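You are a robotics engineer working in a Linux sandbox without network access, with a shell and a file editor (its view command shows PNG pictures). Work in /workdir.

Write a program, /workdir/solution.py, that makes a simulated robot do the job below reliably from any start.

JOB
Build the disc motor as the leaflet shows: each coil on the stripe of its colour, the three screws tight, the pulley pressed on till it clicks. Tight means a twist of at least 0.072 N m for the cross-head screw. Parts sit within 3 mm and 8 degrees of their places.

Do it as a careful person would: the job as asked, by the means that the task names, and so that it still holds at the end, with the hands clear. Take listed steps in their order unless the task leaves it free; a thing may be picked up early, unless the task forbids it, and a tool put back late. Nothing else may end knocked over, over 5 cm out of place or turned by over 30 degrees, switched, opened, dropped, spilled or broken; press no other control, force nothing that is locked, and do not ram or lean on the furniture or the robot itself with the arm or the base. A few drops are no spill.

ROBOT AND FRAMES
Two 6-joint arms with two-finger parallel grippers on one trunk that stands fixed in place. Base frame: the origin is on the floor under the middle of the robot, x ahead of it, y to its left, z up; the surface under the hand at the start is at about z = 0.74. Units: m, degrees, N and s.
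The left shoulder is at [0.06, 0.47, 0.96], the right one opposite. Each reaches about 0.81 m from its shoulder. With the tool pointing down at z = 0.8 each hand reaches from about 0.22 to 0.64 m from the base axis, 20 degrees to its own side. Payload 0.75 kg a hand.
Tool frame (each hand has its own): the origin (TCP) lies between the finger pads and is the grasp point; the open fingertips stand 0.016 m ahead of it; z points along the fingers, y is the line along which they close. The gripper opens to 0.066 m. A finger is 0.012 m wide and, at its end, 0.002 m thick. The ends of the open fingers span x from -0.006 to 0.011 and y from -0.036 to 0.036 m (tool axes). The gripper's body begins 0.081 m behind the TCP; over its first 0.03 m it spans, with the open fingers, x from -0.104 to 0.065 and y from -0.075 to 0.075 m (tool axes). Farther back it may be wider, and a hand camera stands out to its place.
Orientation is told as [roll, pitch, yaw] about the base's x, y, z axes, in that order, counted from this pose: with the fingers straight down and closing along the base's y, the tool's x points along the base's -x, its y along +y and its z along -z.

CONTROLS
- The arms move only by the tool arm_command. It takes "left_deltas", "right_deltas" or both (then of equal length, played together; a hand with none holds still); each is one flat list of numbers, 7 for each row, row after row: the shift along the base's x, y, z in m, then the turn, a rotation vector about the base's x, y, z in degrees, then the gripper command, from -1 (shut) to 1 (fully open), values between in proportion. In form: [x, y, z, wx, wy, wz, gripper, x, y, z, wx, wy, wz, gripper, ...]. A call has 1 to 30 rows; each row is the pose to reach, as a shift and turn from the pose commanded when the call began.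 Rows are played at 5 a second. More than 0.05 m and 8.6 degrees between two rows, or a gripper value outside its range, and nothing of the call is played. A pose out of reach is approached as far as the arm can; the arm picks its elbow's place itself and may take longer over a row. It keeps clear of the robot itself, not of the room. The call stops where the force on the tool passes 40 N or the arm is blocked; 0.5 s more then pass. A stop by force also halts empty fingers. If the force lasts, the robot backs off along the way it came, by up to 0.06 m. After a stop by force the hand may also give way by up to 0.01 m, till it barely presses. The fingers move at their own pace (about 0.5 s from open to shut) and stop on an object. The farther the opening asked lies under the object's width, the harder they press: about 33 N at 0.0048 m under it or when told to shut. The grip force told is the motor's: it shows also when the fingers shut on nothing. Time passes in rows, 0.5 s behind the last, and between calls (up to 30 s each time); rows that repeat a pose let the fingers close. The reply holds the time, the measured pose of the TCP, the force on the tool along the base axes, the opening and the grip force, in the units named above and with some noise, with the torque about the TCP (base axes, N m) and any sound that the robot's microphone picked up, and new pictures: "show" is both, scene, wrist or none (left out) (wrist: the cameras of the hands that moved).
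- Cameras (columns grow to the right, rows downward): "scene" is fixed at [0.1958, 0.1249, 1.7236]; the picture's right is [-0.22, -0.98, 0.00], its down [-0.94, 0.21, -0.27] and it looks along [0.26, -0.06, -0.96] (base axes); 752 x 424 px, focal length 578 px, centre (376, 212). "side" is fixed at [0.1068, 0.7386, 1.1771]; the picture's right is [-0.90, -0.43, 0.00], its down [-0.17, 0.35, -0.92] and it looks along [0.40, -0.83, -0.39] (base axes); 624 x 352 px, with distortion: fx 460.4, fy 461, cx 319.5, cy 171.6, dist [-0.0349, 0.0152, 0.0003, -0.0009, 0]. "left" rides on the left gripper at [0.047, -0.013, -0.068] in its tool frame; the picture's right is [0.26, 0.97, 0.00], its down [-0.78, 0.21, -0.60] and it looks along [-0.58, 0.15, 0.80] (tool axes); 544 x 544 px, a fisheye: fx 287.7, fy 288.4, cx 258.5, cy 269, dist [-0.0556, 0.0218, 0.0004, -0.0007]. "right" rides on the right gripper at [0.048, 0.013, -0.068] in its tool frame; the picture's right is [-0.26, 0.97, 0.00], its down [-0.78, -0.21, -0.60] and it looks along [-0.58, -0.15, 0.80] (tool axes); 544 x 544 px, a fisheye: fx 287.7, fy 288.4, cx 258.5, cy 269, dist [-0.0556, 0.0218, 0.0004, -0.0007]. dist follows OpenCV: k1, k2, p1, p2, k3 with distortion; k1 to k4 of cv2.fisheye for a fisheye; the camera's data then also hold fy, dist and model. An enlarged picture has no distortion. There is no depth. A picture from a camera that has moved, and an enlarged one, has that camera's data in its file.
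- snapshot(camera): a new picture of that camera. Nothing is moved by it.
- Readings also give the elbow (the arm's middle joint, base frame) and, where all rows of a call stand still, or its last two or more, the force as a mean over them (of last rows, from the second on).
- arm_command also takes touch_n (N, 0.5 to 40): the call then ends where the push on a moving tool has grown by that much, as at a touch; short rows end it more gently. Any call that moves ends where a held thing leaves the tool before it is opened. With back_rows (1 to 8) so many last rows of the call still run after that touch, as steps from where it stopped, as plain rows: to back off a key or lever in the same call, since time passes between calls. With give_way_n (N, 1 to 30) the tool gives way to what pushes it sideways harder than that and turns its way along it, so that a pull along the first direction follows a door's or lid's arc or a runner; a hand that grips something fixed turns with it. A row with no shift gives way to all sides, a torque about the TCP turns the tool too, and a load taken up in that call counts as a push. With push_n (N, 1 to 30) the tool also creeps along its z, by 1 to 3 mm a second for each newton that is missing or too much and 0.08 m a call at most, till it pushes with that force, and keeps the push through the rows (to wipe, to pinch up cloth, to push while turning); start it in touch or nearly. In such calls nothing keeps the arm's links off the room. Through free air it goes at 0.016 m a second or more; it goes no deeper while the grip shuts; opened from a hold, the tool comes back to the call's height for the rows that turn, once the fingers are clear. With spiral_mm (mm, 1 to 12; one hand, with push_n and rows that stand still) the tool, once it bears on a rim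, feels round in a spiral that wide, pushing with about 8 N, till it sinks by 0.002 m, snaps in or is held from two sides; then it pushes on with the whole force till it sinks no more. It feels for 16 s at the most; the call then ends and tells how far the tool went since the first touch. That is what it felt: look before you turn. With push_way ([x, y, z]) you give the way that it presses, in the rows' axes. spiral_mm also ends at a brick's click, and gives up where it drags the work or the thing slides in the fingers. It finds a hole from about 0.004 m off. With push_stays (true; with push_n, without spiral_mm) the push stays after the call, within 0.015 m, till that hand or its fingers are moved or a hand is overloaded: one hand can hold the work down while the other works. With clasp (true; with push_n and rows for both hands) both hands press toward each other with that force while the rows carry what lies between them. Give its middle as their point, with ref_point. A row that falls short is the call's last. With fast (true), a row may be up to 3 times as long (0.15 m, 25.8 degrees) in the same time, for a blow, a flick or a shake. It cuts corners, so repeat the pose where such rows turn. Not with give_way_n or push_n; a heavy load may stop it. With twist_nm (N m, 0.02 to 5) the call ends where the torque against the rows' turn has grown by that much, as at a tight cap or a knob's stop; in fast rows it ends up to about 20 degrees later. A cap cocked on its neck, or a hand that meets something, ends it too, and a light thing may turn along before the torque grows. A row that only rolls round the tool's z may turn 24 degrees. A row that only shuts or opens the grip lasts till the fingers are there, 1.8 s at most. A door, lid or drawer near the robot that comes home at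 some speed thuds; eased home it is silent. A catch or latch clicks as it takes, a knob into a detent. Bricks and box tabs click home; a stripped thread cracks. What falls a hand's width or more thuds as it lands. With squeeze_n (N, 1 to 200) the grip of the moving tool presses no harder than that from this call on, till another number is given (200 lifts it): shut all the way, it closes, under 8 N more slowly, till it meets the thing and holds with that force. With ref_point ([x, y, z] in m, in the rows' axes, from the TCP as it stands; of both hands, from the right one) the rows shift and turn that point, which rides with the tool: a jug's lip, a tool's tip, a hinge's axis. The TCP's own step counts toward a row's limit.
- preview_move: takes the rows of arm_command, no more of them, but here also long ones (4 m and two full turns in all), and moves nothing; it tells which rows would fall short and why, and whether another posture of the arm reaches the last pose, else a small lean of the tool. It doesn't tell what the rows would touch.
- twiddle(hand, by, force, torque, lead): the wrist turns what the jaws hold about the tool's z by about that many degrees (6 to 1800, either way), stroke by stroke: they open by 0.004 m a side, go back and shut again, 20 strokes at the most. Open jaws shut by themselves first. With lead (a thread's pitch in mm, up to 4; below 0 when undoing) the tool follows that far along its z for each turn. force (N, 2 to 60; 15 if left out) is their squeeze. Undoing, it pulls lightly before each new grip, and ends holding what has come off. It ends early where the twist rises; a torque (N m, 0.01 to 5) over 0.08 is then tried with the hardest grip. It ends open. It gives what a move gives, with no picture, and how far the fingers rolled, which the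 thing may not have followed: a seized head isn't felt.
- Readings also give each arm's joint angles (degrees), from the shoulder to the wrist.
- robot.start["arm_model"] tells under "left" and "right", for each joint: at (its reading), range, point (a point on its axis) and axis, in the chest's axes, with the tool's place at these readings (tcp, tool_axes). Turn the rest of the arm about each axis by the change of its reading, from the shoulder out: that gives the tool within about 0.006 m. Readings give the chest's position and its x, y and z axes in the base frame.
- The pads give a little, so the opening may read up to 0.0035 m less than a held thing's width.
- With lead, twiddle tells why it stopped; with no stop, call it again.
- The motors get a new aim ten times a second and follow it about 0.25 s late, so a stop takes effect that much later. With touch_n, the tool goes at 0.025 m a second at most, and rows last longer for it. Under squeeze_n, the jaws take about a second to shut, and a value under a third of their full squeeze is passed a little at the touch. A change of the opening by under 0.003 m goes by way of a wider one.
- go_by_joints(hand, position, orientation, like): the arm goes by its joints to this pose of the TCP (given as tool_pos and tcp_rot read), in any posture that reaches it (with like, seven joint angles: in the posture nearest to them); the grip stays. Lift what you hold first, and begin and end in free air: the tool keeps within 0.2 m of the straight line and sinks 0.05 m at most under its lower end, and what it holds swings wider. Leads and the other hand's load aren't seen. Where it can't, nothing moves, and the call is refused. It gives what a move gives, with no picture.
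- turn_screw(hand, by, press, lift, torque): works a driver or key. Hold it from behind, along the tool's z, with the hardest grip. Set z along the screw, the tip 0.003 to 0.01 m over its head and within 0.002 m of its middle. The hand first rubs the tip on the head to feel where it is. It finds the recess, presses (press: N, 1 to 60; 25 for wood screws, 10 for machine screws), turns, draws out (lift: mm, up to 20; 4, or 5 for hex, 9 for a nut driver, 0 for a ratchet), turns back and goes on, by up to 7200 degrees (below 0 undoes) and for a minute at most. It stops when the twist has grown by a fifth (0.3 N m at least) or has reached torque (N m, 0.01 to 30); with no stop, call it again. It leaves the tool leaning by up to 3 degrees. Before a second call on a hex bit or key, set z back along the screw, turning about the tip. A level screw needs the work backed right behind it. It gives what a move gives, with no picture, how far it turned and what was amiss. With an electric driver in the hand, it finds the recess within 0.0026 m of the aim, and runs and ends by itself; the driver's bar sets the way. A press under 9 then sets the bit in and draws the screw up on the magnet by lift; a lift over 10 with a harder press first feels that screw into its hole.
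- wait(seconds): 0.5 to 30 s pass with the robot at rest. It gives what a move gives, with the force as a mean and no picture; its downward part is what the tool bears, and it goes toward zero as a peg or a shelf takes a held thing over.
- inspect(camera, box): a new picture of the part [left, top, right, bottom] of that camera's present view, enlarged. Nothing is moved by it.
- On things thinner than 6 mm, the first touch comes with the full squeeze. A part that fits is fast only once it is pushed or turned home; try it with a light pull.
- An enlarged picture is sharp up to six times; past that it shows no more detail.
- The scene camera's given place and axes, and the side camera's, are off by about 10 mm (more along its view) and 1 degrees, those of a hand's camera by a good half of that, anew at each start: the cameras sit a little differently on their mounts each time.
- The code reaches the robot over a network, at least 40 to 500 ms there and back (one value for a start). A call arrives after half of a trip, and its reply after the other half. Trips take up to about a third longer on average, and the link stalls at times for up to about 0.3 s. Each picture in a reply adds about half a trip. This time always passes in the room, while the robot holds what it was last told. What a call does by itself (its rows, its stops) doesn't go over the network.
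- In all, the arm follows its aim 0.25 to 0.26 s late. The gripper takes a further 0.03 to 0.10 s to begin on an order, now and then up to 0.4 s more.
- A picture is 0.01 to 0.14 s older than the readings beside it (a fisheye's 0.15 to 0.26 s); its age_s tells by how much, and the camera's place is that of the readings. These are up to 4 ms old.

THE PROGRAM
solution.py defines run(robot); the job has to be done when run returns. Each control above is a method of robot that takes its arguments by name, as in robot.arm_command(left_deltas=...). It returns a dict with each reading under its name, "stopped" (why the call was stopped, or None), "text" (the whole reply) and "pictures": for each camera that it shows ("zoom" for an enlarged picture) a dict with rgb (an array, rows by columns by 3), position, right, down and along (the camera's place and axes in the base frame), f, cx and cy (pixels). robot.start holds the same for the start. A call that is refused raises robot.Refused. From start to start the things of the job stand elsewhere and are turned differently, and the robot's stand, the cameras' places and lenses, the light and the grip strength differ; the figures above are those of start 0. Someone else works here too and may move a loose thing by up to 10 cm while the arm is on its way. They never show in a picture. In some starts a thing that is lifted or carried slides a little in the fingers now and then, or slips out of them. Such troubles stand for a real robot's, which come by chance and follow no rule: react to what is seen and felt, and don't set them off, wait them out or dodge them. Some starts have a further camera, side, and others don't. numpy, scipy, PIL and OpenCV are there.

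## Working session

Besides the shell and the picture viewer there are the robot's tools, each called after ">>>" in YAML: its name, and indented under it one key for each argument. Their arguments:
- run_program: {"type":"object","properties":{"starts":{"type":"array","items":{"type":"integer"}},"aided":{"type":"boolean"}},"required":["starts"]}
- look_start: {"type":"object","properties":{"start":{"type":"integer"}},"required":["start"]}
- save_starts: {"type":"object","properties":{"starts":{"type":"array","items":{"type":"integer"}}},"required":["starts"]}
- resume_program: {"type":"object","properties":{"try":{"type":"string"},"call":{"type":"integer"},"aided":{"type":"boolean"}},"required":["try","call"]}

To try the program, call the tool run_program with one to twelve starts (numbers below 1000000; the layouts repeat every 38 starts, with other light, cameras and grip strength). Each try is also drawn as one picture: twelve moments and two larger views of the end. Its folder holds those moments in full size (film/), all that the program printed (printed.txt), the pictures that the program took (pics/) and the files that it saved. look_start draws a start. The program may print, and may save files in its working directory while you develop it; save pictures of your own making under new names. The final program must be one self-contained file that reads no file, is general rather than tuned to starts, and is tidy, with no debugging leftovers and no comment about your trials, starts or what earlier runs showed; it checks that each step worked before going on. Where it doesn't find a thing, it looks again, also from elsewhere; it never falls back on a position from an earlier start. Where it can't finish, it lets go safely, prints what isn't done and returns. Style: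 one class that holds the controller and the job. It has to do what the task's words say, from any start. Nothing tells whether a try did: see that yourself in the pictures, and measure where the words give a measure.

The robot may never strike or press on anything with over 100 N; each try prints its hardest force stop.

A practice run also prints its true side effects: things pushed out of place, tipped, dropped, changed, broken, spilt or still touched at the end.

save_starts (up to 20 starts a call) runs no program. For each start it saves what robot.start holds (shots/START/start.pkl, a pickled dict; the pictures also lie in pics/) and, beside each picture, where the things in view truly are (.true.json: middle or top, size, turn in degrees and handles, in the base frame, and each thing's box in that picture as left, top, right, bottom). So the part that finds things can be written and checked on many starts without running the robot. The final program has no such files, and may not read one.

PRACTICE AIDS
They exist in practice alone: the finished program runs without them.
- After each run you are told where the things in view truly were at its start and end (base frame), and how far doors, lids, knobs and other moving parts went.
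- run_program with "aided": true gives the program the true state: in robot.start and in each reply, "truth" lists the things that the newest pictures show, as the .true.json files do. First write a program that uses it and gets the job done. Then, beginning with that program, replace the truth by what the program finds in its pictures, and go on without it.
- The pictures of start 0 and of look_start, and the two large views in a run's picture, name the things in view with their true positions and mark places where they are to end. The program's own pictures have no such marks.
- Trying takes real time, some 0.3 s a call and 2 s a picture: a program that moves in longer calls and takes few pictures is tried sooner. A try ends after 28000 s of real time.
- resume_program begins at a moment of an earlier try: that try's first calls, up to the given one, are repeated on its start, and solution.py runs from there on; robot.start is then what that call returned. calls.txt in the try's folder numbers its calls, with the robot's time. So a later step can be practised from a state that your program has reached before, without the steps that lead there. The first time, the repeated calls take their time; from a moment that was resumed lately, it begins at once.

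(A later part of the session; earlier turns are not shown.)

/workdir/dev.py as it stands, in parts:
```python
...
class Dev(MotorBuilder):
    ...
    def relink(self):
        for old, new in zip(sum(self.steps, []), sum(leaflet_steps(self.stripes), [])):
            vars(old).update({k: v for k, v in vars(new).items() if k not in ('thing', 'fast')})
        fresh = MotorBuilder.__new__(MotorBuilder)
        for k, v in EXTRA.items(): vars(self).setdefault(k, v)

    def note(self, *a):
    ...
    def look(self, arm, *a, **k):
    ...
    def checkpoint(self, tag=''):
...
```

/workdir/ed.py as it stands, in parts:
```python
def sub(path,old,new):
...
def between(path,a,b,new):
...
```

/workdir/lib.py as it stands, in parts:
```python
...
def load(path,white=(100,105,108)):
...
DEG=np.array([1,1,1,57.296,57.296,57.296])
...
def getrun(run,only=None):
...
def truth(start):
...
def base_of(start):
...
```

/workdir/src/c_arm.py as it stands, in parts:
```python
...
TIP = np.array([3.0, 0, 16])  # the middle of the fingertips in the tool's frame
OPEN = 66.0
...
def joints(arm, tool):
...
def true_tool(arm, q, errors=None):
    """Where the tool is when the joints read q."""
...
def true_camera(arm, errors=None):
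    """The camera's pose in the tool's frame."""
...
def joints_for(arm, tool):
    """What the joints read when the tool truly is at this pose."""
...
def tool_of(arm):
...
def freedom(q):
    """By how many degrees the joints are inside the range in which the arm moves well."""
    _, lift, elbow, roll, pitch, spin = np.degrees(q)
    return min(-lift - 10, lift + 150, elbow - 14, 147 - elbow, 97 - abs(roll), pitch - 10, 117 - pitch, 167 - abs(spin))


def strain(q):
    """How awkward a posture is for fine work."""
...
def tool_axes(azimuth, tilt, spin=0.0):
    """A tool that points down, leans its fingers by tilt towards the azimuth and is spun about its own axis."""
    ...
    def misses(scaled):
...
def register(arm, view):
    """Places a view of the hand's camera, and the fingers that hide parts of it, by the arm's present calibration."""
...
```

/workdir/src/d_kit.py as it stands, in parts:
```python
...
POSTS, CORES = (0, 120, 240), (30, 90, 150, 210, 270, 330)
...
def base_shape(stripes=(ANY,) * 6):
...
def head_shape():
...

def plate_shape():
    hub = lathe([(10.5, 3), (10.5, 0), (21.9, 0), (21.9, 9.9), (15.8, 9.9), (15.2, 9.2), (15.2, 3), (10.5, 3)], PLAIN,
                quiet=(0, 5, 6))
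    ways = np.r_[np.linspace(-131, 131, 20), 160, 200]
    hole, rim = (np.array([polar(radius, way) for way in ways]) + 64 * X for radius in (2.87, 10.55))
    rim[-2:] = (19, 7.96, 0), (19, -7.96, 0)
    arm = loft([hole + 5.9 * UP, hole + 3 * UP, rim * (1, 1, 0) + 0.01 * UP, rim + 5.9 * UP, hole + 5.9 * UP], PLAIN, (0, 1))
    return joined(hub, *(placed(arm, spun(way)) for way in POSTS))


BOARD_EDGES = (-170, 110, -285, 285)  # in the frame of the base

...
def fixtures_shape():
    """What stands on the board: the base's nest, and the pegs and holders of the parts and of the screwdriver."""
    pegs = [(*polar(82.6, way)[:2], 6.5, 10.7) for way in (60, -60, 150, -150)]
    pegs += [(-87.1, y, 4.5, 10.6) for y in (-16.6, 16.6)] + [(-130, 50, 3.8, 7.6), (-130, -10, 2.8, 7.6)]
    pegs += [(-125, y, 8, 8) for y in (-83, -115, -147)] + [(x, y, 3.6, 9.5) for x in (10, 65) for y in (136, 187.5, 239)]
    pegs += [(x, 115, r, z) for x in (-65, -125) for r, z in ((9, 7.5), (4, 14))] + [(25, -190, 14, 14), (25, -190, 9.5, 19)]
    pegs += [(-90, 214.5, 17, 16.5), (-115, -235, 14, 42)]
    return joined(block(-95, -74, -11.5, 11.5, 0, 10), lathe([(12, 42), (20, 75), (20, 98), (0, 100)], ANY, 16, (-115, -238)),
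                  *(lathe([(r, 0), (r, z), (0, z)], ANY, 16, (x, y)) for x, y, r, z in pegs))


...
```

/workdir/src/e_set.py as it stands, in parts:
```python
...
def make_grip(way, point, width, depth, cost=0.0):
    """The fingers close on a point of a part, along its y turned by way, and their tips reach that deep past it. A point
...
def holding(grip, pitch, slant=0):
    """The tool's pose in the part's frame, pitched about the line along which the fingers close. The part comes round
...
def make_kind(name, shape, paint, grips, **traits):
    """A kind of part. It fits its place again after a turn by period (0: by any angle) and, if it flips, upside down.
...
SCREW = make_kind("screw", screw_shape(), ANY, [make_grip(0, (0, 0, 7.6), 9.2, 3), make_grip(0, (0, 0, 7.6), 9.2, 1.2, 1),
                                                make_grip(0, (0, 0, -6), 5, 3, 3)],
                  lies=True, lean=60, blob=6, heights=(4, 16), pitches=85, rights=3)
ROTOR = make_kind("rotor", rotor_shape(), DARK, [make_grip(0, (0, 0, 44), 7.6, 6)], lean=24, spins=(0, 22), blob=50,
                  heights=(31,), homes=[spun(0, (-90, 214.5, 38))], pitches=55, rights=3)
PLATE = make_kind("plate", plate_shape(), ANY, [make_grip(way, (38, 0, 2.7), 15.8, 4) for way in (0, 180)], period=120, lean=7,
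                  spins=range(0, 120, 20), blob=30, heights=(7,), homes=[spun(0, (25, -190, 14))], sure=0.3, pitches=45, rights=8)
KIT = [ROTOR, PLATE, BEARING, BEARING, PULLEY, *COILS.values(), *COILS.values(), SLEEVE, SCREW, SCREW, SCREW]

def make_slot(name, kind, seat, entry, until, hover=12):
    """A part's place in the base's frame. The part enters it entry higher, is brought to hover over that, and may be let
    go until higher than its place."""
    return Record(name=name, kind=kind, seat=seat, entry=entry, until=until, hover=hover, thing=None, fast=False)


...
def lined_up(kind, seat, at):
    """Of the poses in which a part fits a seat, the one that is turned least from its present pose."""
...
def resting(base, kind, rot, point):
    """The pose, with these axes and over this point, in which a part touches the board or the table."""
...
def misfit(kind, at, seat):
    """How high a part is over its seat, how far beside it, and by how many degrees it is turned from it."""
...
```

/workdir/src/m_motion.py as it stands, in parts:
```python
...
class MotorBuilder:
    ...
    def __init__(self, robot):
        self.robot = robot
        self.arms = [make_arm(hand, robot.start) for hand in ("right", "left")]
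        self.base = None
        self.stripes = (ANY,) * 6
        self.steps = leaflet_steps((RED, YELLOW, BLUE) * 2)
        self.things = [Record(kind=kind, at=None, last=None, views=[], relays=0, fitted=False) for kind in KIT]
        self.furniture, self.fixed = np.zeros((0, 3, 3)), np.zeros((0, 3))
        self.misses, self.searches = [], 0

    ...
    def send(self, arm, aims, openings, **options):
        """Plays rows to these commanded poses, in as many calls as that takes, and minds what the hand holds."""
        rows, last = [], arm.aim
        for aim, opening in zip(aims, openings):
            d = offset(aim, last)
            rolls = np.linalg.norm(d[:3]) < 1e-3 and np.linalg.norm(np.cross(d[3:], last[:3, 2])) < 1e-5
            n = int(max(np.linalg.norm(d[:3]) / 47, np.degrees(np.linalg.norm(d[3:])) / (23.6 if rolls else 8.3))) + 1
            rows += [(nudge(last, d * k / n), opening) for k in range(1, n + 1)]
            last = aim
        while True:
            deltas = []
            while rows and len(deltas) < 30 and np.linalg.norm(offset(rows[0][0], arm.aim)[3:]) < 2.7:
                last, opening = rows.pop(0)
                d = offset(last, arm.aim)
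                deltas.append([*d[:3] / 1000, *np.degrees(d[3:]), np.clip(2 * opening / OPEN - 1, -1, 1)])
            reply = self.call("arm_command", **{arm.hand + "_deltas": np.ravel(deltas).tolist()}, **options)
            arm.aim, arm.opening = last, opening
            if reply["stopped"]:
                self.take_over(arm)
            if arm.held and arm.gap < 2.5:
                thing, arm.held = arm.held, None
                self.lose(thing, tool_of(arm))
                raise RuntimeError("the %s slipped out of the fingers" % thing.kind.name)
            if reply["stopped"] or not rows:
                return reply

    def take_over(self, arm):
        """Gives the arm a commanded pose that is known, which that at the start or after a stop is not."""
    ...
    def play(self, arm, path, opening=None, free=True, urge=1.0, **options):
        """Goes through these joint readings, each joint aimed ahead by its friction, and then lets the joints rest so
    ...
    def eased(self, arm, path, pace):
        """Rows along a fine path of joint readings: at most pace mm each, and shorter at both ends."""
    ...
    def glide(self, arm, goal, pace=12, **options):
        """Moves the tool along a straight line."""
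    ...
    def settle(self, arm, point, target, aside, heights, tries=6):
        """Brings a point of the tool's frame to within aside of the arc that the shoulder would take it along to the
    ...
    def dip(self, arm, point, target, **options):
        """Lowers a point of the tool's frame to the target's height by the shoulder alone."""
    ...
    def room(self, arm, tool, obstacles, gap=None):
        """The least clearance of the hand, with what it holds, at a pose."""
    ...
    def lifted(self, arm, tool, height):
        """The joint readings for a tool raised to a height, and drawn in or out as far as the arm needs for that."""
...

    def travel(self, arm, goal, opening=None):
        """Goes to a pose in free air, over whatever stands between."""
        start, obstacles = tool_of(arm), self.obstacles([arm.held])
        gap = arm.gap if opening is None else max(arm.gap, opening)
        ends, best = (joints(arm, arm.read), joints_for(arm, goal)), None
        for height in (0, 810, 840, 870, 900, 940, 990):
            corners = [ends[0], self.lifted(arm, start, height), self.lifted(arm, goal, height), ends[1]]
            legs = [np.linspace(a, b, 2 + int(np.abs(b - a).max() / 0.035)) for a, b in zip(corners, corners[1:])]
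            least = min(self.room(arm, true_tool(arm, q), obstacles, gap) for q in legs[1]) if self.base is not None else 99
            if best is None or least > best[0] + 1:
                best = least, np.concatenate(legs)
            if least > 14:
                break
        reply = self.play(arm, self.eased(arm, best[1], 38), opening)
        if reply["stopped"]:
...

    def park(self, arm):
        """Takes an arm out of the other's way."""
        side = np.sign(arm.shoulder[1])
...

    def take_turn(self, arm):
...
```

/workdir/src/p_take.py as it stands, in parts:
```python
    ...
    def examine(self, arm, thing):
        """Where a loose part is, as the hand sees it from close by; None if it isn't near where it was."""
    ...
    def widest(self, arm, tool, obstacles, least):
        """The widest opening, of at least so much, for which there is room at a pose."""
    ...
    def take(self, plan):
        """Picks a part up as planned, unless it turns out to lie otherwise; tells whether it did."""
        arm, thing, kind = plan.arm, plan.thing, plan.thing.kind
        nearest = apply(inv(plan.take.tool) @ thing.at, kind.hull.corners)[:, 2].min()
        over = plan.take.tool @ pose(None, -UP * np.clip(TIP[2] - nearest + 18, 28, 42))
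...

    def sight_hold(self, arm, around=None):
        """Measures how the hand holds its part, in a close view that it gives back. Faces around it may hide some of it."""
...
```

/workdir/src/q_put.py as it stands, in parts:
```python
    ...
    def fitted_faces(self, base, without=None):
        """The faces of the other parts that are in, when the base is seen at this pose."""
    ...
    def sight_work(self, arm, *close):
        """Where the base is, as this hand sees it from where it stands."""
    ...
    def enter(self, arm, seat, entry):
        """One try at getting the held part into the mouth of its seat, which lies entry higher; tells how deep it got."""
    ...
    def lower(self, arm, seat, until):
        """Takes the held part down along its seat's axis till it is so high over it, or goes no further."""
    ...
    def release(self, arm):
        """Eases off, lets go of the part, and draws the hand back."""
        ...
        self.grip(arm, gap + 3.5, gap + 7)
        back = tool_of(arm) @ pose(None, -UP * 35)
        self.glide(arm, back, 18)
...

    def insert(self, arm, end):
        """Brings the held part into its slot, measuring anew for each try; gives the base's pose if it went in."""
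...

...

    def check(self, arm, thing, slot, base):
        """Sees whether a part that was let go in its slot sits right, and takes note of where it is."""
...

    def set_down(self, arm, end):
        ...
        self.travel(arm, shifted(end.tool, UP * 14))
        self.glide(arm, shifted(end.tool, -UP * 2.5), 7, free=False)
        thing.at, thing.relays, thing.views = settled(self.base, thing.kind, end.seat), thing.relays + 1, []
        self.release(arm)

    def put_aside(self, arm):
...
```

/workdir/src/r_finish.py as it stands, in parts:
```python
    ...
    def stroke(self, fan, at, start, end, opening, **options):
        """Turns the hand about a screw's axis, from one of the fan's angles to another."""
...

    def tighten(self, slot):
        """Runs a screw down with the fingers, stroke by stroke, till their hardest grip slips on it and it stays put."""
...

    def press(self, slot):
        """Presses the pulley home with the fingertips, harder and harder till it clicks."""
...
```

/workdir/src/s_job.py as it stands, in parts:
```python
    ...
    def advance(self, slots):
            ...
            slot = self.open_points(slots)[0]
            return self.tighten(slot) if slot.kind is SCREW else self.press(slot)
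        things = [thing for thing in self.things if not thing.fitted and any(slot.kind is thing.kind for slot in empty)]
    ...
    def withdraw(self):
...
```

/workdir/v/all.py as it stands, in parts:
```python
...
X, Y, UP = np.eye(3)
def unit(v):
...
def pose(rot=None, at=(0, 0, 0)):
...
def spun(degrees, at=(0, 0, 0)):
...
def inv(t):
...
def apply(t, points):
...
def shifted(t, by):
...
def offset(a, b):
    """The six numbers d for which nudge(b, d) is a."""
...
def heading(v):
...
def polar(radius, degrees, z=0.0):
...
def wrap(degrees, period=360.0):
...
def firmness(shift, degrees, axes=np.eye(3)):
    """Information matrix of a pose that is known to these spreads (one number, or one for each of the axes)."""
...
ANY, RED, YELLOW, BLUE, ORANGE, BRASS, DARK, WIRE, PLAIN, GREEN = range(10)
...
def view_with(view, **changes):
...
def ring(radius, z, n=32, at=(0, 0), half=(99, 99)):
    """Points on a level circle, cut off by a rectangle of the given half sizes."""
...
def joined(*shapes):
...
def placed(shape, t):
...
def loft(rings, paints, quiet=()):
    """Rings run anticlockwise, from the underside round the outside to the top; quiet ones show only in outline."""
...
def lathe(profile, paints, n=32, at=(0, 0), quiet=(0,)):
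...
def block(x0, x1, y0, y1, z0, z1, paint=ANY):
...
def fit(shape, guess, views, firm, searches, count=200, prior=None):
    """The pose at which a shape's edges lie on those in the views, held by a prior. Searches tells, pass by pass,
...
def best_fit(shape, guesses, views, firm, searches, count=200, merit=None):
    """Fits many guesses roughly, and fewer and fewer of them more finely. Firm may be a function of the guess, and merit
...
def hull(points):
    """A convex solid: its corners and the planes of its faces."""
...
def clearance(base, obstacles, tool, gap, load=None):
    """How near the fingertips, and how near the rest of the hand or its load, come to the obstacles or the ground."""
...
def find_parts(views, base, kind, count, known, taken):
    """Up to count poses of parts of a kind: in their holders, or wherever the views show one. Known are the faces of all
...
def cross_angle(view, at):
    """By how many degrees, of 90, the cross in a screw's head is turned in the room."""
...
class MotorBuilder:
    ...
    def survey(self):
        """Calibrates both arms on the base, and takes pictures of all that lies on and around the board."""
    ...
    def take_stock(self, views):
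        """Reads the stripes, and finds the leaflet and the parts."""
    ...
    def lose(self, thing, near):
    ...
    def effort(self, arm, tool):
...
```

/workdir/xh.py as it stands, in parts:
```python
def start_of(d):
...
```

```bash
cd /workdir && cp -r src old/src_ctx7 && cat > v/r2.py <<'E'
exec(open('/workdir/lib.py').read())
for s in sorted(int(x) for x in os.listdir('shots')):
    for t in truth(s):
        if 'driver' in t['name']: print(s,t, np.array(t['centre'])*1000-base_of(s))
print(pickle.load(open('v/drv.pkl','rb')))
E
python3 v/r2.py | cut -c1-420
```

```text
1 {'name': 'stubby screwdriver', 'centre': [0.365, -0.409, 0.797], 'size': [0.095, 0.036, 0.033], 'yaw': -84.0, 'tilt': 83, 'foot_top_z': [0.748, 0.847], 'handles': [[0.365, -0.405, 0.823]], 'box': [-42, 114, -12, 153]} [-115. -239.   48.]
2 {'name': 'stubby screwdriver', 'centre': [0.365, -0.409, 0.797], 'size': [0.095, 0.036, 0.033], 'yaw': -84.0, 'tilt': 83, 'foot_top_z': [0.748, 0.847], 'handles': [[0.365, -0.405, 0.823]]} [-115. -239.   48.]
3 {'name': 'stubby screwdriver', 'centre': [0.365, -0.358, 0.797], 'size': [0.095, 0.036, 0.033], 'yaw': -84.0, 'tilt': 83, 'foot_top_z': [0.748, 0.847], 'handles': [[0.365, -0.355, 0.823]]} [-115. -238.   48.]
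5 {'name': 'stubby screwdriver', 'centre': [0.415, -0.359, 0.797], 'size': [0.095, 0.036, 0.033], 'yaw': -84.0, 'tilt': 83, 'foot_top_z': [0.748, 0.847], 'handles': [[0.415, -0.355, 0.823]], 'box': [-51, 176, -39, 200]} [-115. -239.   48.]
6 {'name': 'stubby screwdriver', 'centre': [0.365, -0.409, 0.797], 'size': [0.095, 0.036, 0.033], 'yaw': -84.0, 'tilt': 83, 'foot_top_z': [0.748, 0.847], 'handles': [[0.365, -0.405, 0.823]], 'box': [-41, 133, -32, 153]} [-115. -239.   48.]
7 {'name': 'stubby screwdriver', 'centre': [0.365, -0.409, 0.797], 'size': [0.095, 0.036, 0.033], 'yaw': -84.0, 'tilt': 83, 'foot_top_z': [0.748, 0.847], 'handles': [[0.365, -0.405, 0.823]], 'box': [-49, 151, -17, 187]} [-115. -239.   48.]
8 {'name': 'stubby screwdriver', 'centre': [0.365, -0.309, 0.797], 'size': [0.095, 0.036, 0.033], 'yaw': -84.0, 'tilt': 83, 'foot_top_z': [0.748, 0.847], 'handles': [[0.365, -0.305, 0.823]]} [-115. -239.   48.]
9 {'name': 'stubby screwdriver', 'centre': [0.365, -0.208, 0.797], 'size': [0.095, 0.036, 0.033], 'yaw': -84.0, 'tilt': 83, 'foot_top_z': [0.748, 0.847], 'handles': [[0.365, -0.205, 0.823]], 'box': [-17, 96, 26, 141]} [-115. -238.   48.]
10 {'name': 'stubby screwdriver', 'centre': [0.365, -0.409, 0.797], 'size': [0.095, 0.036, 0.033], 'yaw': -84.0, 'tilt': 83, 'foot_top_z': [0.748, 0.847], 'handles': [[0.365, -0.405, 0.823]], 'box': [-47, 142, -23, 176]} [-115. -239.   48.]
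11 {'name': 'stubby screwdriver', 'centre': [0.365, -0.309, 0.797], 'size': [0.095, 0.036, 0.033], 'yaw': -84.0, 'tilt': 83, 'foot_top_z': [0.748, 0.847], 'handles': [[0.365, -0.305, 0.823]], 'box': [-46, 128, -11, 171]} [-115. -239.   48.]
12 {'name': 'stubby screwdriver', 'centre': [0.365, -0.309, 0.797], 'size': [0.095, 0.036, 0.033], 'yaw': -84.0, 'tilt': 83, 'foot_top_z': [0.748, 0.847], 'handles': [[0.365, -0.305, 0.823]], 'box': [-27, 156, 7, 191]} [-115. -239.   48.]
13 {'name': 'stubby screwdriver', 'centre': [0.365, -0.309, 0.797], 'size': [0.095, 0.036, 0.033], 'yaw': -83.0, 'tilt': 83, 'foot_top_z': [0.748, 0.847], 'handles': [[0.365, -0.305, 0.823]]} [-115. -239.   48.]
14 {'name': 'stubby screwdriver', 'centre': [0.365, -0.309, 0.797], 'size': [0.095, 0.036, 0.033], 'yaw': -84.0, 'tilt': 83, 'foot_top_z': [0.748, 0.847], 'handles': [[0.365, -0.305, 0.823]], 'box': [-40, 97, 8, 149]} [-115. -239.   48.]
15 {'name': 'stubby screwdriver', 'centre': [0.365, -0.308, 0.797], 'size': [0.095, 0.036, 0.033], 'yaw': -84.0, 'tilt': 83, 'foot_top_z': [0.748, 0.847], 'handles': [[0.365, -0.305, 0.823]], 'box': [-40, 109, -12, 147]} [-115. -238.   48.]
17 {'name': 'stubby screwdriver', 'centre': [0.365, -0.308, 0.797], 'size': [0.095, 0.036, 0.033], 'yaw': -84.0, 'tilt': 83, 'foot_top_z': [0.748, 0.847], 'handles': [[0.365, -0.305, 0.823]], 'box': [-27, 126, 10, 164]} [-115. -238.   48.]
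18 {'name': 'stubby screwdriver', 'centre': [0.365, -0.308, 0.797], 'size': [0.095, 0.036, 0.033], 'yaw': -83.0, 'tilt': 83, 'foot_top_z': [0.748, 0.847], 'handles': [[0.365, -0.305, 0.823]], 'box': [-15, 152, 18, 186]} [-115. -238.   48.]
19 {'name': 'stubby screwdriver', 'centre': [0.365, -0.358, 0.797], 'size': [0.095, 0.036, 0.033], 'yaw': -83.0, 'tilt': 83, 'foot_top_z': [0.748, 0.847], 'handles': [[0.365, -0.355, 0.823]], 'box': [-25, 168, 6, 198]} [-115. -238.   48.]
20 {'name': 'stubby screwdriver', 'centre': [0.365, -0.309, 0.797], 'size': [0.095, 0.036, 0.033], 'yaw': -84.0, 'tilt': 83, 'foot_top_z': [0.748, 0.847], 'handles': [[0.365, -0.305, 0.823]], 'box': [-45, 131, -22, 165]} [-115. -239.   48.]
21 {'name': 'stubby screwdriver', 'centre': [0.365, -0.359, 0.797], 'size': [0.095, 0.036, 0.033], 'yaw': -83.0, 'tilt': 83, 'foot_top_z': [0.748, 0.847], 'handles': [[0.365, -0.355, 0.823]], 'box': [-36, 149, -2, 186]} [-115. -239.   48.]
22 {'name': 'stubby screwdriver', 'centre': [0.365, -0.459, 0.797], 'size': [0.095, 0.036, 0.033], 'yaw': -84.0, 'tilt': 83, 'foot_top_z': [0.748, 0.847], 'handles': [[0.365, -0.455, 0.823]]} [-115. -239.   48.]
24 {'name': 'stubby screwdriver', 'centre': [0.365, -0.409, 0.797], 'size': [0.095, 0.036, 0.033], 'yaw': -84.0, 'tilt': 83, 'foot_top_z': [0.748, 0.847], 'handles': [[0.365, -0.405, 0.823]]} [-115. -239.   48.]
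25 {'name': 'stubby screwdriver', 'centre': [0.365, -0.309, 0.797], 'size': [0.095, 0.036, 0.033], 'yaw': -83.0, 'tilt': 83, 'foot_top_z': [0.748, 0.847], 'handles': [[0.365, -0.305, 0.823]], 'box': [-42, 121, -18, 154]} [-115. -239.   48.]
{'z0': np.float64(42.70329494794507), 'r0': np.float64(12.6279815812218), 'z1': np.float64(55.274334282532266), 'r1': np.float64(12.881150850565177), 'e1': np.float64(2.7012205560385603), 'r2': np.float64(15.789515095379073), 'e2': np.float64(2.794905506563368), 'r3': np.float64(16.491483471034073), 'r4': np.float64(16.861836242244127), 'z4': np.float64(86.70151035406596), 'r5': np.float64(15.800708579224619), 'z6': 
```

```bash
cd /workdir && cat > v/ed1.py <<'E'
exec(open('/workdir/ed.py').read())
sub('src/m_motion.py','''            if reply["stopped"]:
                self.take_over(arm)
''','''            astray = reply["stopped"] or "out of reach" in reply["text"]
            if astray:
                self.take_over(arm)
''')
sub('src/m_motion.py','if reply["stopped"] or not rows:','if astray or not rows:')
between('src/m_motion.py','    def travel(self','    def park(','''    def backed(self, arm, tool, by):
        """The tool drawn back along its fingers, or more nearly straight up where the arm can't go that way."""
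        options = [shifted(tool, by * unit(UP * share - tool[:3, 2] * (1 - share))) for share in (0, 0.3, 0.6, 1)]
        return next((option for option in options if freedom(joints_for(arm, option)) > -1), options[-1])

    def route(self, arm, goal, gap):
        """A fine path of joint readings to a pose, over whatever stands between."""
        start, obstacles, best = tool_of(arm), self.obstacles([arm.held]), None
        for height in (0, 810, 840, 870, 900, 940, 990):
            corners = [joints(arm, arm.read), self.lifted(arm, start, height), self.lifted(arm, goal, height), joints_for(arm, goal)]
            legs = [np.linspace(a, b, 2 + int(np.abs(b - a).max() / 0.035)) for a, b in zip(corners, corners[1:])]
            least = min(self.room(arm, true_tool(arm, q), obstacles, gap) for q in legs[1]) if self.base is not None else 99
            if best is None or least > best[0] + 1:
                best = least, np.concatenate(legs)
            if least > 14:
                break
        return best[1]

    def travel(self, arm, goal, opening=None):
        """Goes to a pose in free air."""
        for _ in range(3):
            reply = self.play(arm, self.eased(arm, self.route(arm, goal, max(arm.gap, opening or 0)), 38), opening)
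            if reply["stopped"]:
                raise RuntimeError("the %s arm was stopped on its way: %s" % (arm.hand, reply["stopped"]))
            if np.linalg.norm(offset(tool_of(arm), goal)[:3]) < 12:
                return
            self.note('ASTRAY', offset(tool_of(arm), goal) * DEG)
            self.take_over(arm)
        raise RuntimeError("the %s arm doesn't get where it should" % arm.hand)

''')
sub('src/c_arm.py','''    _, lift, elbow, roll, pitch, spin = np.degrees(q)
    return min(-lift - 10, lift + 150, elbow - 14, 147 - elbow, 97 - abs(roll), pitch - 10, 117 - pitch, 167 - abs(spin))
''','''    _, lift, elbow, roll, pitch, spin = np.degrees(q)
    ahead = 303 * (math.cos(q[1]) + math.cos(q[1] + q[2])) * math.cos(q[0])
    return min(-lift - 10, lift + 150, elbow - 14, 147 - elbow, 97 - abs(roll), pitch - 10, 117 - pitch, 167 - abs(spin),
               (ahead - 140) / 6)
''')
sub('src/c_arm.py','"""By how many degrees the joints are inside the range in which the arm moves well."""','"""By about how many degrees the joints are inside the range in which the arm moves well, clear of the trunk."""')
between('src/d_kit.py','def plate_shape','BOARD_EDGES','''def lug_shape():
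    """One of the plate's arms, from the underside of its hole."""
    ways = np.r_[np.linspace(-131, 131, 20), 160, 200]
    hole, mouth, rim = (np.array([polar(radius, way) for way in ways]) for radius in (3, 3.41, 10.56))
    rim[-2:] = (-45, 7.97, 0), (-45, -7.97, 0)
    return loft([hole + 5.5 * UP, hole + 3.2 * UP, rim + 0.01 * UP, rim + 5.9 * UP, mouth + 5.9 * UP, hole + 5.5 * UP], PLAIN, (0, 5))


def plate_shape():
    hub = lathe([(10.5, 3), (10.5, 0), (21.9, 0), (21.9, 9.9), (15.8, 9.9), (15.2, 9.2), (15.2, 3), (10.5, 3)], PLAIN,
                quiet=(0, 5, 6))
    return joined(hub, *(placed(lug_shape(), spun(way, polar(64, way))) for way in POSTS))


def post_top_shape():
    """A post with the plate's arm on it."""
    return joined(lug_shape(), lathe([(7.04, -48), (7.04, 0)], PLAIN, 20, quiet=(0, 1)),
                  lathe([(4, 3), (2.77, 3), (2.77, -5)], ANY, 20, quiet=(0, 2)))


def driver_shape():
    """The screwdriver, tip down, from the middle of its length."""
    def section(radius, z, power=2.7):
        way = ring(1, 0)
        return way * radius / (abs(way) ** power).sum(1, keepdims=True) ** (1 / power) + UP * (z - 48)
    sizes = [(0, 0, 2), (1, 0, 2), (2.5, 4, 2), (2.5, 42.7, 2), (12.4, 42.7), (12.7, 55), (15.4, 63), (16.1, 73), (16.4, 86.7),
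             (15.4, 89.7), (9.3, 95), (0, 96)]
    return loft([section(*size) for size in sizes], [ANY] * 3 + [RED] * 2 + [DARK] * 3 + [RED] * 3, (0, 2, 6, 7, 9, 10, 11))


''')
sub('src/d_kit.py','''pegs += [(-90, 214.5, 17, 16.5), (-115, -235, 14, 42)]
    return joined(block(-95, -74, -11.5, 11.5, 0, 10), lathe([(12, 42), (20, 75), (20, 98), (0, 100)], ANY, 16, (-115, -238)),
                  *(lathe([(r, 0), (r, z), (0, z)], ANY, 16, (x, y)) for x, y, r, z in pegs))''','''pegs += [(-90, 214.5, 17, 16.5), (-115, -235, 13.9, 42)]
    return joined(block(-95, -74, -11.5, 11.5, 0, 10), *(lathe([(r, 0), (r, z), (0, z)], ANY, 16, (x, y)) for x, y, r, z in pegs))''')
sub('src/e_set.py','KIT = [ROTOR,','''DRIVER = make_kind("screwdriver", driver_shape(), ANY, [make_grip(0, (0, 0, 28), 32.5, 10)], period=90, lean=4, spins=(0, 30, 60),
                   blob=17, heights=(90,), homes=[spun(0, (-115, -235, 48))], rights=3)
POST_TOP = post_top_shape()
KIT = [DRIVER, ROTOR,''')
sub('src/m_motion.py','relays=0, fitted=False)','relays=0, rethinks=0, fitted=False)')
between('src/p_take.py','        nearest = apply(','    def sight_hold','''        obstacles, nearest = self.obstacles([thing]), apply(inv(plan.take.tool) @ thing.at, kind.hull.corners)[:, 2].min()
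        over = self.backed(arm, plan.take.tool, np.clip(TIP[2] - nearest + 18, 28, 46))
        self.take_turn(arm)
        self.travel(arm, over, self.widest(arm, over, obstacles, plan.take.opening))
        seen = self.examine(arm, thing)
        if seen is None:
            self.misses.append(thing.at)
            self.lose(thing, thing.at)
            return False
        tool, change = seen @ inv(thing.at) @ plan.take.tool, offset(seen, thing.at)
        rest = resting(self.base, kind, seen[:3, :3], seen[:3, 3])
        thing.at = rest if rest[2, 3] > seen[2, 3] - 3 else seen
        spare = min(clearance(self.base, obstacles, shifted(tool, (thing.at - seen)[:3, 3]), plan.take.opening))
        doubtful = np.linalg.norm(change[:3]) > 10 or np.linalg.norm(change[3:]) > 0.15 or spare < -1.5
        thing.rethinks = (thing.rethinks + 1) * doubtful
        if 0 < thing.rethinks < 3 or spare < -4 or freedom(joints_for(arm, tool)) < -3:
            return False
        point, thing.rethinks = TIP - UP * plan.grip.depth, 0
        self.glide(arm, shifted(tool, UP * 0.5), opening=plan.take.opening)
        self.settle(arm, point, apply(tool, point), 1.0 if kind is SCREW else 1.5, (-1.6, 1.2), 4)
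        self.note(' at grip', (apply(tool_of(arm), point) - apply(tool, point)), offset(tool_of(arm), tool)[3:] * 57.3)
        self.grip(arm, plan.grip.width + 3, 0, squeeze_n=200)
        self.note(' gap', arm.gap, plan.grip.width, self.reply[arm.hand + '_finger_force'])
        if arm.gap < 0.6 * plan.grip.width:
            self.grip(arm, plan.take.opening)
            self.glide(arm, over, 18)
            raise RuntimeError("the fingers missed the %s" % kind.name)
        arm.held, arm.hold = thing, shifted(plan.hold, (inv(tool_of(arm)) @ tool)[:3, 3] * (1, 0, 1))
        self.glide(arm, true_tool(arm, self.lifted(arm, tool_of(arm), tool[2, 3] + (55 if kind is DRIVER else 30))))
        self.note(' gap', arm.gap, plan.grip.width)
        return True

''')
sub('src/q_put.py','back = tool_of(arm) @ pose(None, -UP * 35)','back = self.backed(arm, tool_of(arm), 35)')
sub('src/q_put.py','''        self.glide(arm, shifted(end.tool, -UP * 2.5), 7, free=False)
''','''        self.glide(arm, shifted(end.tool, -UP * 2.5), 7, free=False)
        if tool_of(arm)[2, 3] > end.tool[2, 3] + 1.5:
            self.dip(arm, np.zeros(3), end.tool[:3, 3] - UP * 2)
''')
between('src/q_put.py','    def insert(self','    def check(','''    def sight_lug(self, view, slot, base, screw):
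        """Where the base is, going by the plate's arm at a screw's slot in a close view; the screw hides some of it."""
        view = view_with(view, screens=np.r_[view.screens, apply(screw, SCREW.shape.faces)])
        guesses = [shifted(base @ slot.seat, (x, y, 0)) for x, y in product((-2, 0, 2), repeat=2)]
        found = best_fit(POST_TOP, guesses, [view], firmness((1.5, 1.5, 0.4), 0.3), (1.5, 1, 0.7), 400)
        self.note(' lug', found.score, found.count, (found.at - base @ slot.seat)[:3, 3])
        return shifted(base, (found.at - base @ slot.seat)[:3, 3]) if found.score > 0.45 else base

    def insert(self, arm, end):
        """Brings the held part into its slot, measuring anew for each try; gives the base's pose if it went in. The depth at
        which a screw stalls beside its hole tells how far along the camera's sight that was misjudged."""
        slot, kind, bias = end.slot, arm.held.kind, np.zeros(3)
        self.travel(arm, shifted(end.seat, UP * (slot.entry + slot.hover)) @ inv(arm.hold))
        for peck in range(14):
            close = self.sight_hold(arm)
            base = self.sight_work(arm, close)
            if kind is SCREW:
                base = self.sight_lug(close, slot, base, close.tool @ arm.hold)
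            seat = shifted(lined_up(kind, base @ slot.seat, tool_of(arm) @ arm.hold), bias)
            depth = self.enter(arm, shifted(seat, polar(0.45 * math.sqrt(max(peck - 1, 0)), 137.5 * peck)), slot.entry)
            if slot.entry <= 5 and (depth > 0.3 * slot.entry or peck > 2):
                return base
            if depth > 2.5:
                self.lower(arm, seat, slot.until)
                self.sight_hold(arm, np.r_[apply(base, self.frame().faces), self.fitted_faces(base)])
                height, aside, turned = misfit(kind, tool_of(arm) @ arm.hold, seat)
                self.note(' in', height, aside, turned)
                if height < slot.entry - 2.5 and aside < 4 and turned < 12:
                    return base
            elif kind is SCREW:
                sight = seat[:3, 3] + UP * 5.9 - close.at[:3, 3]
                bias = sight / -sight[2] * np.clip(-bias[2] + 0.6 * (depth - 0.7), -2.5, 2.5)
                self.note(' bias', bias)
            self.glide(arm, shifted(tool_of(arm), UP * (slot.entry + 7 - misfit(kind, tool_of(arm) @ arm.hold, seat)[0])))
        return None

    def sight_screw(self, arm, slot, base, height):
        """Looks closely at a screw that is up to some height over its slot; gives the base's pose and the head's fit."""
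        view = self.look(arm, apply(base @ slot.seat, UP * 8), 24)
        base = self.sight_lug(view, slot, base, shifted(base @ slot.seat, UP * height / 2))
        guesses = [shifted(base @ slot.seat, UP * h) for h in np.arange(0, height + 1, 1.5)]
        found = best_fit(head_shape(), guesses, [view], firmness((0.3, 0.3, 1), 1), (1.5, 1, 0.6), 300)
        found.view = view
        self.note(' head', found.score, found.count, np.array(misfit(SCREW, found.at, base @ slot.seat)), offset(base, self.base)[:3])
        return base, found

    def sight_slot(self, arm, slot, base, height):
        """Looks closely at a part that is up to some height over its slot; gives the base's pose and the part's fit. It is
        taken to be askew only where that explains the picture clearly better."""
        kind, seat = slot.kind, base @ slot.seat
        if kind is SCREW:
            return self.sight_screw(arm, slot, base, height)
        view = self.look(arm, seat[:3, 3] + UP * min(kind.top, 8), kind.radius + 16)
        covered = self.covered(view, base)
        covered.screens = np.r_[covered.screens, apply(seat, kind.shape.faces)[:0 if kind is PLATE else None]]
        base = fit(self.frame(), base, [covered], firmness(1.5, 0.2), (2.5, 1.4, 0.8), 500).at
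        seat = base @ slot.seat
        frame = base_shape() if kind is PLATE else self.frame()
        view.screens = np.r_[view.screens, apply(base, frame.faces), self.fitted_faces(base, slot.thing)]
        guesses = [shifted(seat, UP * h) @ spun(spin) for h in np.arange(0, height + 1, 1.5) for spin in
                   {ROTOR.name: (0, 15, 30), DRIVER.name: DRIVER.spins}.get(kind.name, (0,))]
        square, askew = (best_fit(kind.shape, guesses, [view], firm, (2.5, 1.5, 0.9), 300)
                         for firm in (firmness((0.4, 0.4, 1.5), (0.3, 0.3, 5)), firmness((1, 1, 1.5), (3, 3, 5))))
        for found in (square, askew):
            self.note(' slot', found.score, found.count, np.array(misfit(kind, found.at, seat)), offset(base, self.base)[:3])
        return base, askew if askew.score > square.score + 0.1 else square

''')
between('src/r_finish.py','    def tighten(','    def press(','''    def run_down(self, slot):
        """Turns a screw with the fingers, stroke by stroke, till they slip on it and its cross stays put."""
        fan = self.fan(slot)
        arm, thing, gap = fan.arm, slot.thing, 19
        self.take_turn(arm)
        self.travel(arm, fan.tool(fan.start, apply(self.base, slot.seat[:3, 3] + UP * 24)), gap)
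        base, height, cross, gripped, stays = self.sight_work(arm), 7.0, 0.0, False, 0
        for count in range(16 + 3200 // int(fan.sweep)):
            base, found = self.sight_screw(arm, slot, base, height + 1)
            if found.score < 0.3:
                raise RuntimeError("%s can't be made out" % slot.name)
            height, before, cross = misfit(SCREW, found.at, base @ slot.seat)[0], cross, cross_angle(found.view, found.at)
            thing.at = shifted(self.base @ slot.seat, UP * max(height, 0))
            stays = stays + 1 if gripped and height < 1.5 and abs(wrap(cross - before, 90)) < 9 else 0
            self.note('screw', count, height, cross, wrap(cross - before, 90), stays)
            if stays == 2:
                slot.seated = True
                break
            at = apply(base @ slot.seat, UP * (5.9 + max(height - 2.5, 0)))
            goal = fan.tool(fan.start, at)
            if np.linalg.norm(offset(goal, tool_of(arm)) * (1, 1, 1, 150, 150, 150)) > 6:
                self.glide(arm, goal)
            self.settle(arm, fan.point, apply(goal, fan.point), 1.3, (-1.0, 2.0 if height > 2.5 else 0.8), 2)
            self.note(' at head', apply(tool_of(arm), fan.point) - apply(goal, fan.point))
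            sweep = min(fan.sweep, 300) if height > 1.5 else 50 if stays or fan.sweep < 130 else min(fan.sweep, 140)
            reply = self.stroke(fan, at, fan.start, fan.start - sweep, 0, squeeze_n=200)
            gripped = arm.gap > 6.5 and not reply["stopped"] and abs(wrap(sweep, 90)) > 25
            self.note(' stroke', sweep, arm.gap, reply[arm.hand + '_finger_force'], float(np.dot(reply[arm.hand + '_wrist_torque'], tool_of(arm)[:3, 2])), apply(tool_of(arm), fan.point) - apply(goal, fan.point))
            self.stroke(fan, at + UP * 0.7, fan.start - sweep, fan.start, gap)
        self.glide(arm, shifted(tool_of(arm), UP * 25), 18)

''')
sub('src/e_set.py','thing=None, fast=False)','thing=None, seated=False, fast=False)')
sub('src/s_job.py','self.tighten(slot)','self.run_down(slot)')
sub('dev.py',"('thing', 'fast')","('thing', 'fast', 'seated')")
E
python3 v/ed1.py && cat > x11.py <<'E'


def experiment(d):
    s = start_of(d); d.note('start', s)
    d.take_stock(d.survey()); d.checkpoint('surveyed')
    arm, left = d.arms; thing = d.things[0]
    home = d.base @ DRIVER.homes[0]
    d.note('driver', None if thing.at is None else offset(thing.at, home) * DEG)
    if thing.at is None: thing.at = home
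    slot = make_slot("the screwdriver", DRIVER, DRIVER.homes[0], 42, 2)
    for pitch in ((0, 40) if s in (1, 3) else (45, 25)):
        grip = DRIVER.grips[0]
        for _ in range(3):
            tools = [thing.at @ spun(w) @ holding(grip, sg * pitch) for w in range(0, 360, 90) for sg in (1, -1)]
            tool = min(tools, key=lambda t: d.effort(arm, t) + 3 * (t[2, 0] > 0.01))
            d.note('tool', np.degrees(joints_for(arm, tool)).round(), d.effort(arm, tool), tool[:3, 0])
            plan = Record(arm=arm, thing=thing, grip=grip, hold=inv(tool) @ thing.at, take=Record(tool=tool, opening=46))
            if d.take(plan): break
            if thing.at is None: thing.at = home
        d.sight_hold(arm)
        tip = lambda: apply(tool_of(arm) @ arm.hold, -UP * 46)
        d.look(arm, tip(), 10); d.look(arm); d.look(arm, home[:3, 3] - UP * 6, 25)
        at = d.base @ spun(0, (-32, -55, 63 + 48 + 35))
        goal = min([at @ spun(w) @ inv(arm.hold) for w in range(0, 360, 15)], key=lambda t: d.effort(arm, t))
        d.travel(arm, goal); d.sight_hold(arm); d.look(arm, tip(), 10); d.look(arm)
        d.checkpoint('held')
        if pitch in (0, 45):
            for rot, dist in ((tool_axes(-50, 45), 100), (tool_axes(-80, 50), 100), (tool_axes(-20, 40), 100)):
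                sight = true_camera(left)[:3, 3] + unit((-0.22, -0.004 * left.camera[1, 3], 1)) * (dist + 50)
                t = pose(rot, tip() - rot @ sight)
                d.note('left', freedom(joints_for(left, t)), d.room(left, t, d.obstacles(), OPEN))
                if freedom(joints_for(left, t)) > 0 and d.room(left, t, d.obstacles(), OPEN) > 10:
                    d.travel(left, t); d.look(left, tip(), 10); d.look(left, tip() + UP * 45, 60)
            d.park(left)
        end = Record(slot=slot, seat=min([home @ spun(w) for w in range(0, 360, 90)], key=lambda t: d.effort(arm, t @ inv(arm.hold))))
        base = d.insert(arm, end)
        d.note('inserted', base is not None)
        if base is None: break
        thing.at = d.base @ inv(base) @ tool_of(arm) @ arm.hold
        d.release(arm)
        d.sight_slot(arm, slot, base, 4)
    d.withdraw()
E
./mk.sh x11.py && cat > v/r3.py <<'E'
exec(open('/workdir/lib.py').read())
for run in ('028_start1','028_start22','028_start5','028_start9','028_start16','028_start8'):
    L=getrun(run); V=[register(v.arm,v) for v in L.views if v.fisheye]
    known=apply(L.base,joined(base_shape(),fixtures_shape()).faces); t=time.time()
    P=find_parts(V,L.base,DRIVER,1,known,[])
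    print(run,[ (inv(L.base)@p)[:3,3] for p in P],[heading(p[:3,0])%90 for p in P],time.time()-t)
E
python3 v/r3.py
```

```text
028_start1 [array([-115.14, -235.25,   48.46])] [12.319636283929764] 0.11714029312133789
028_start22 [array([-115.32, -235.2 ,   48.73])] [7.516931118617188] 0.10837984085083008
028_start5 [array([-114.7 , -235.01,   49.1 ])] [15.852687225923292] 0.13334369659423828
028_start9 [array([-115.36, -235.59,   48.64])] [2.8231706739680447] 0.13358426094055176
028_start16 [array([-115.39, -235.17,   48.36])] [4.120722374852791] 0.1346428394317627
028_start8 [array([-115.4 , -235.63,   48.51])] [13.273875113213686] 0.13641786575317383
```

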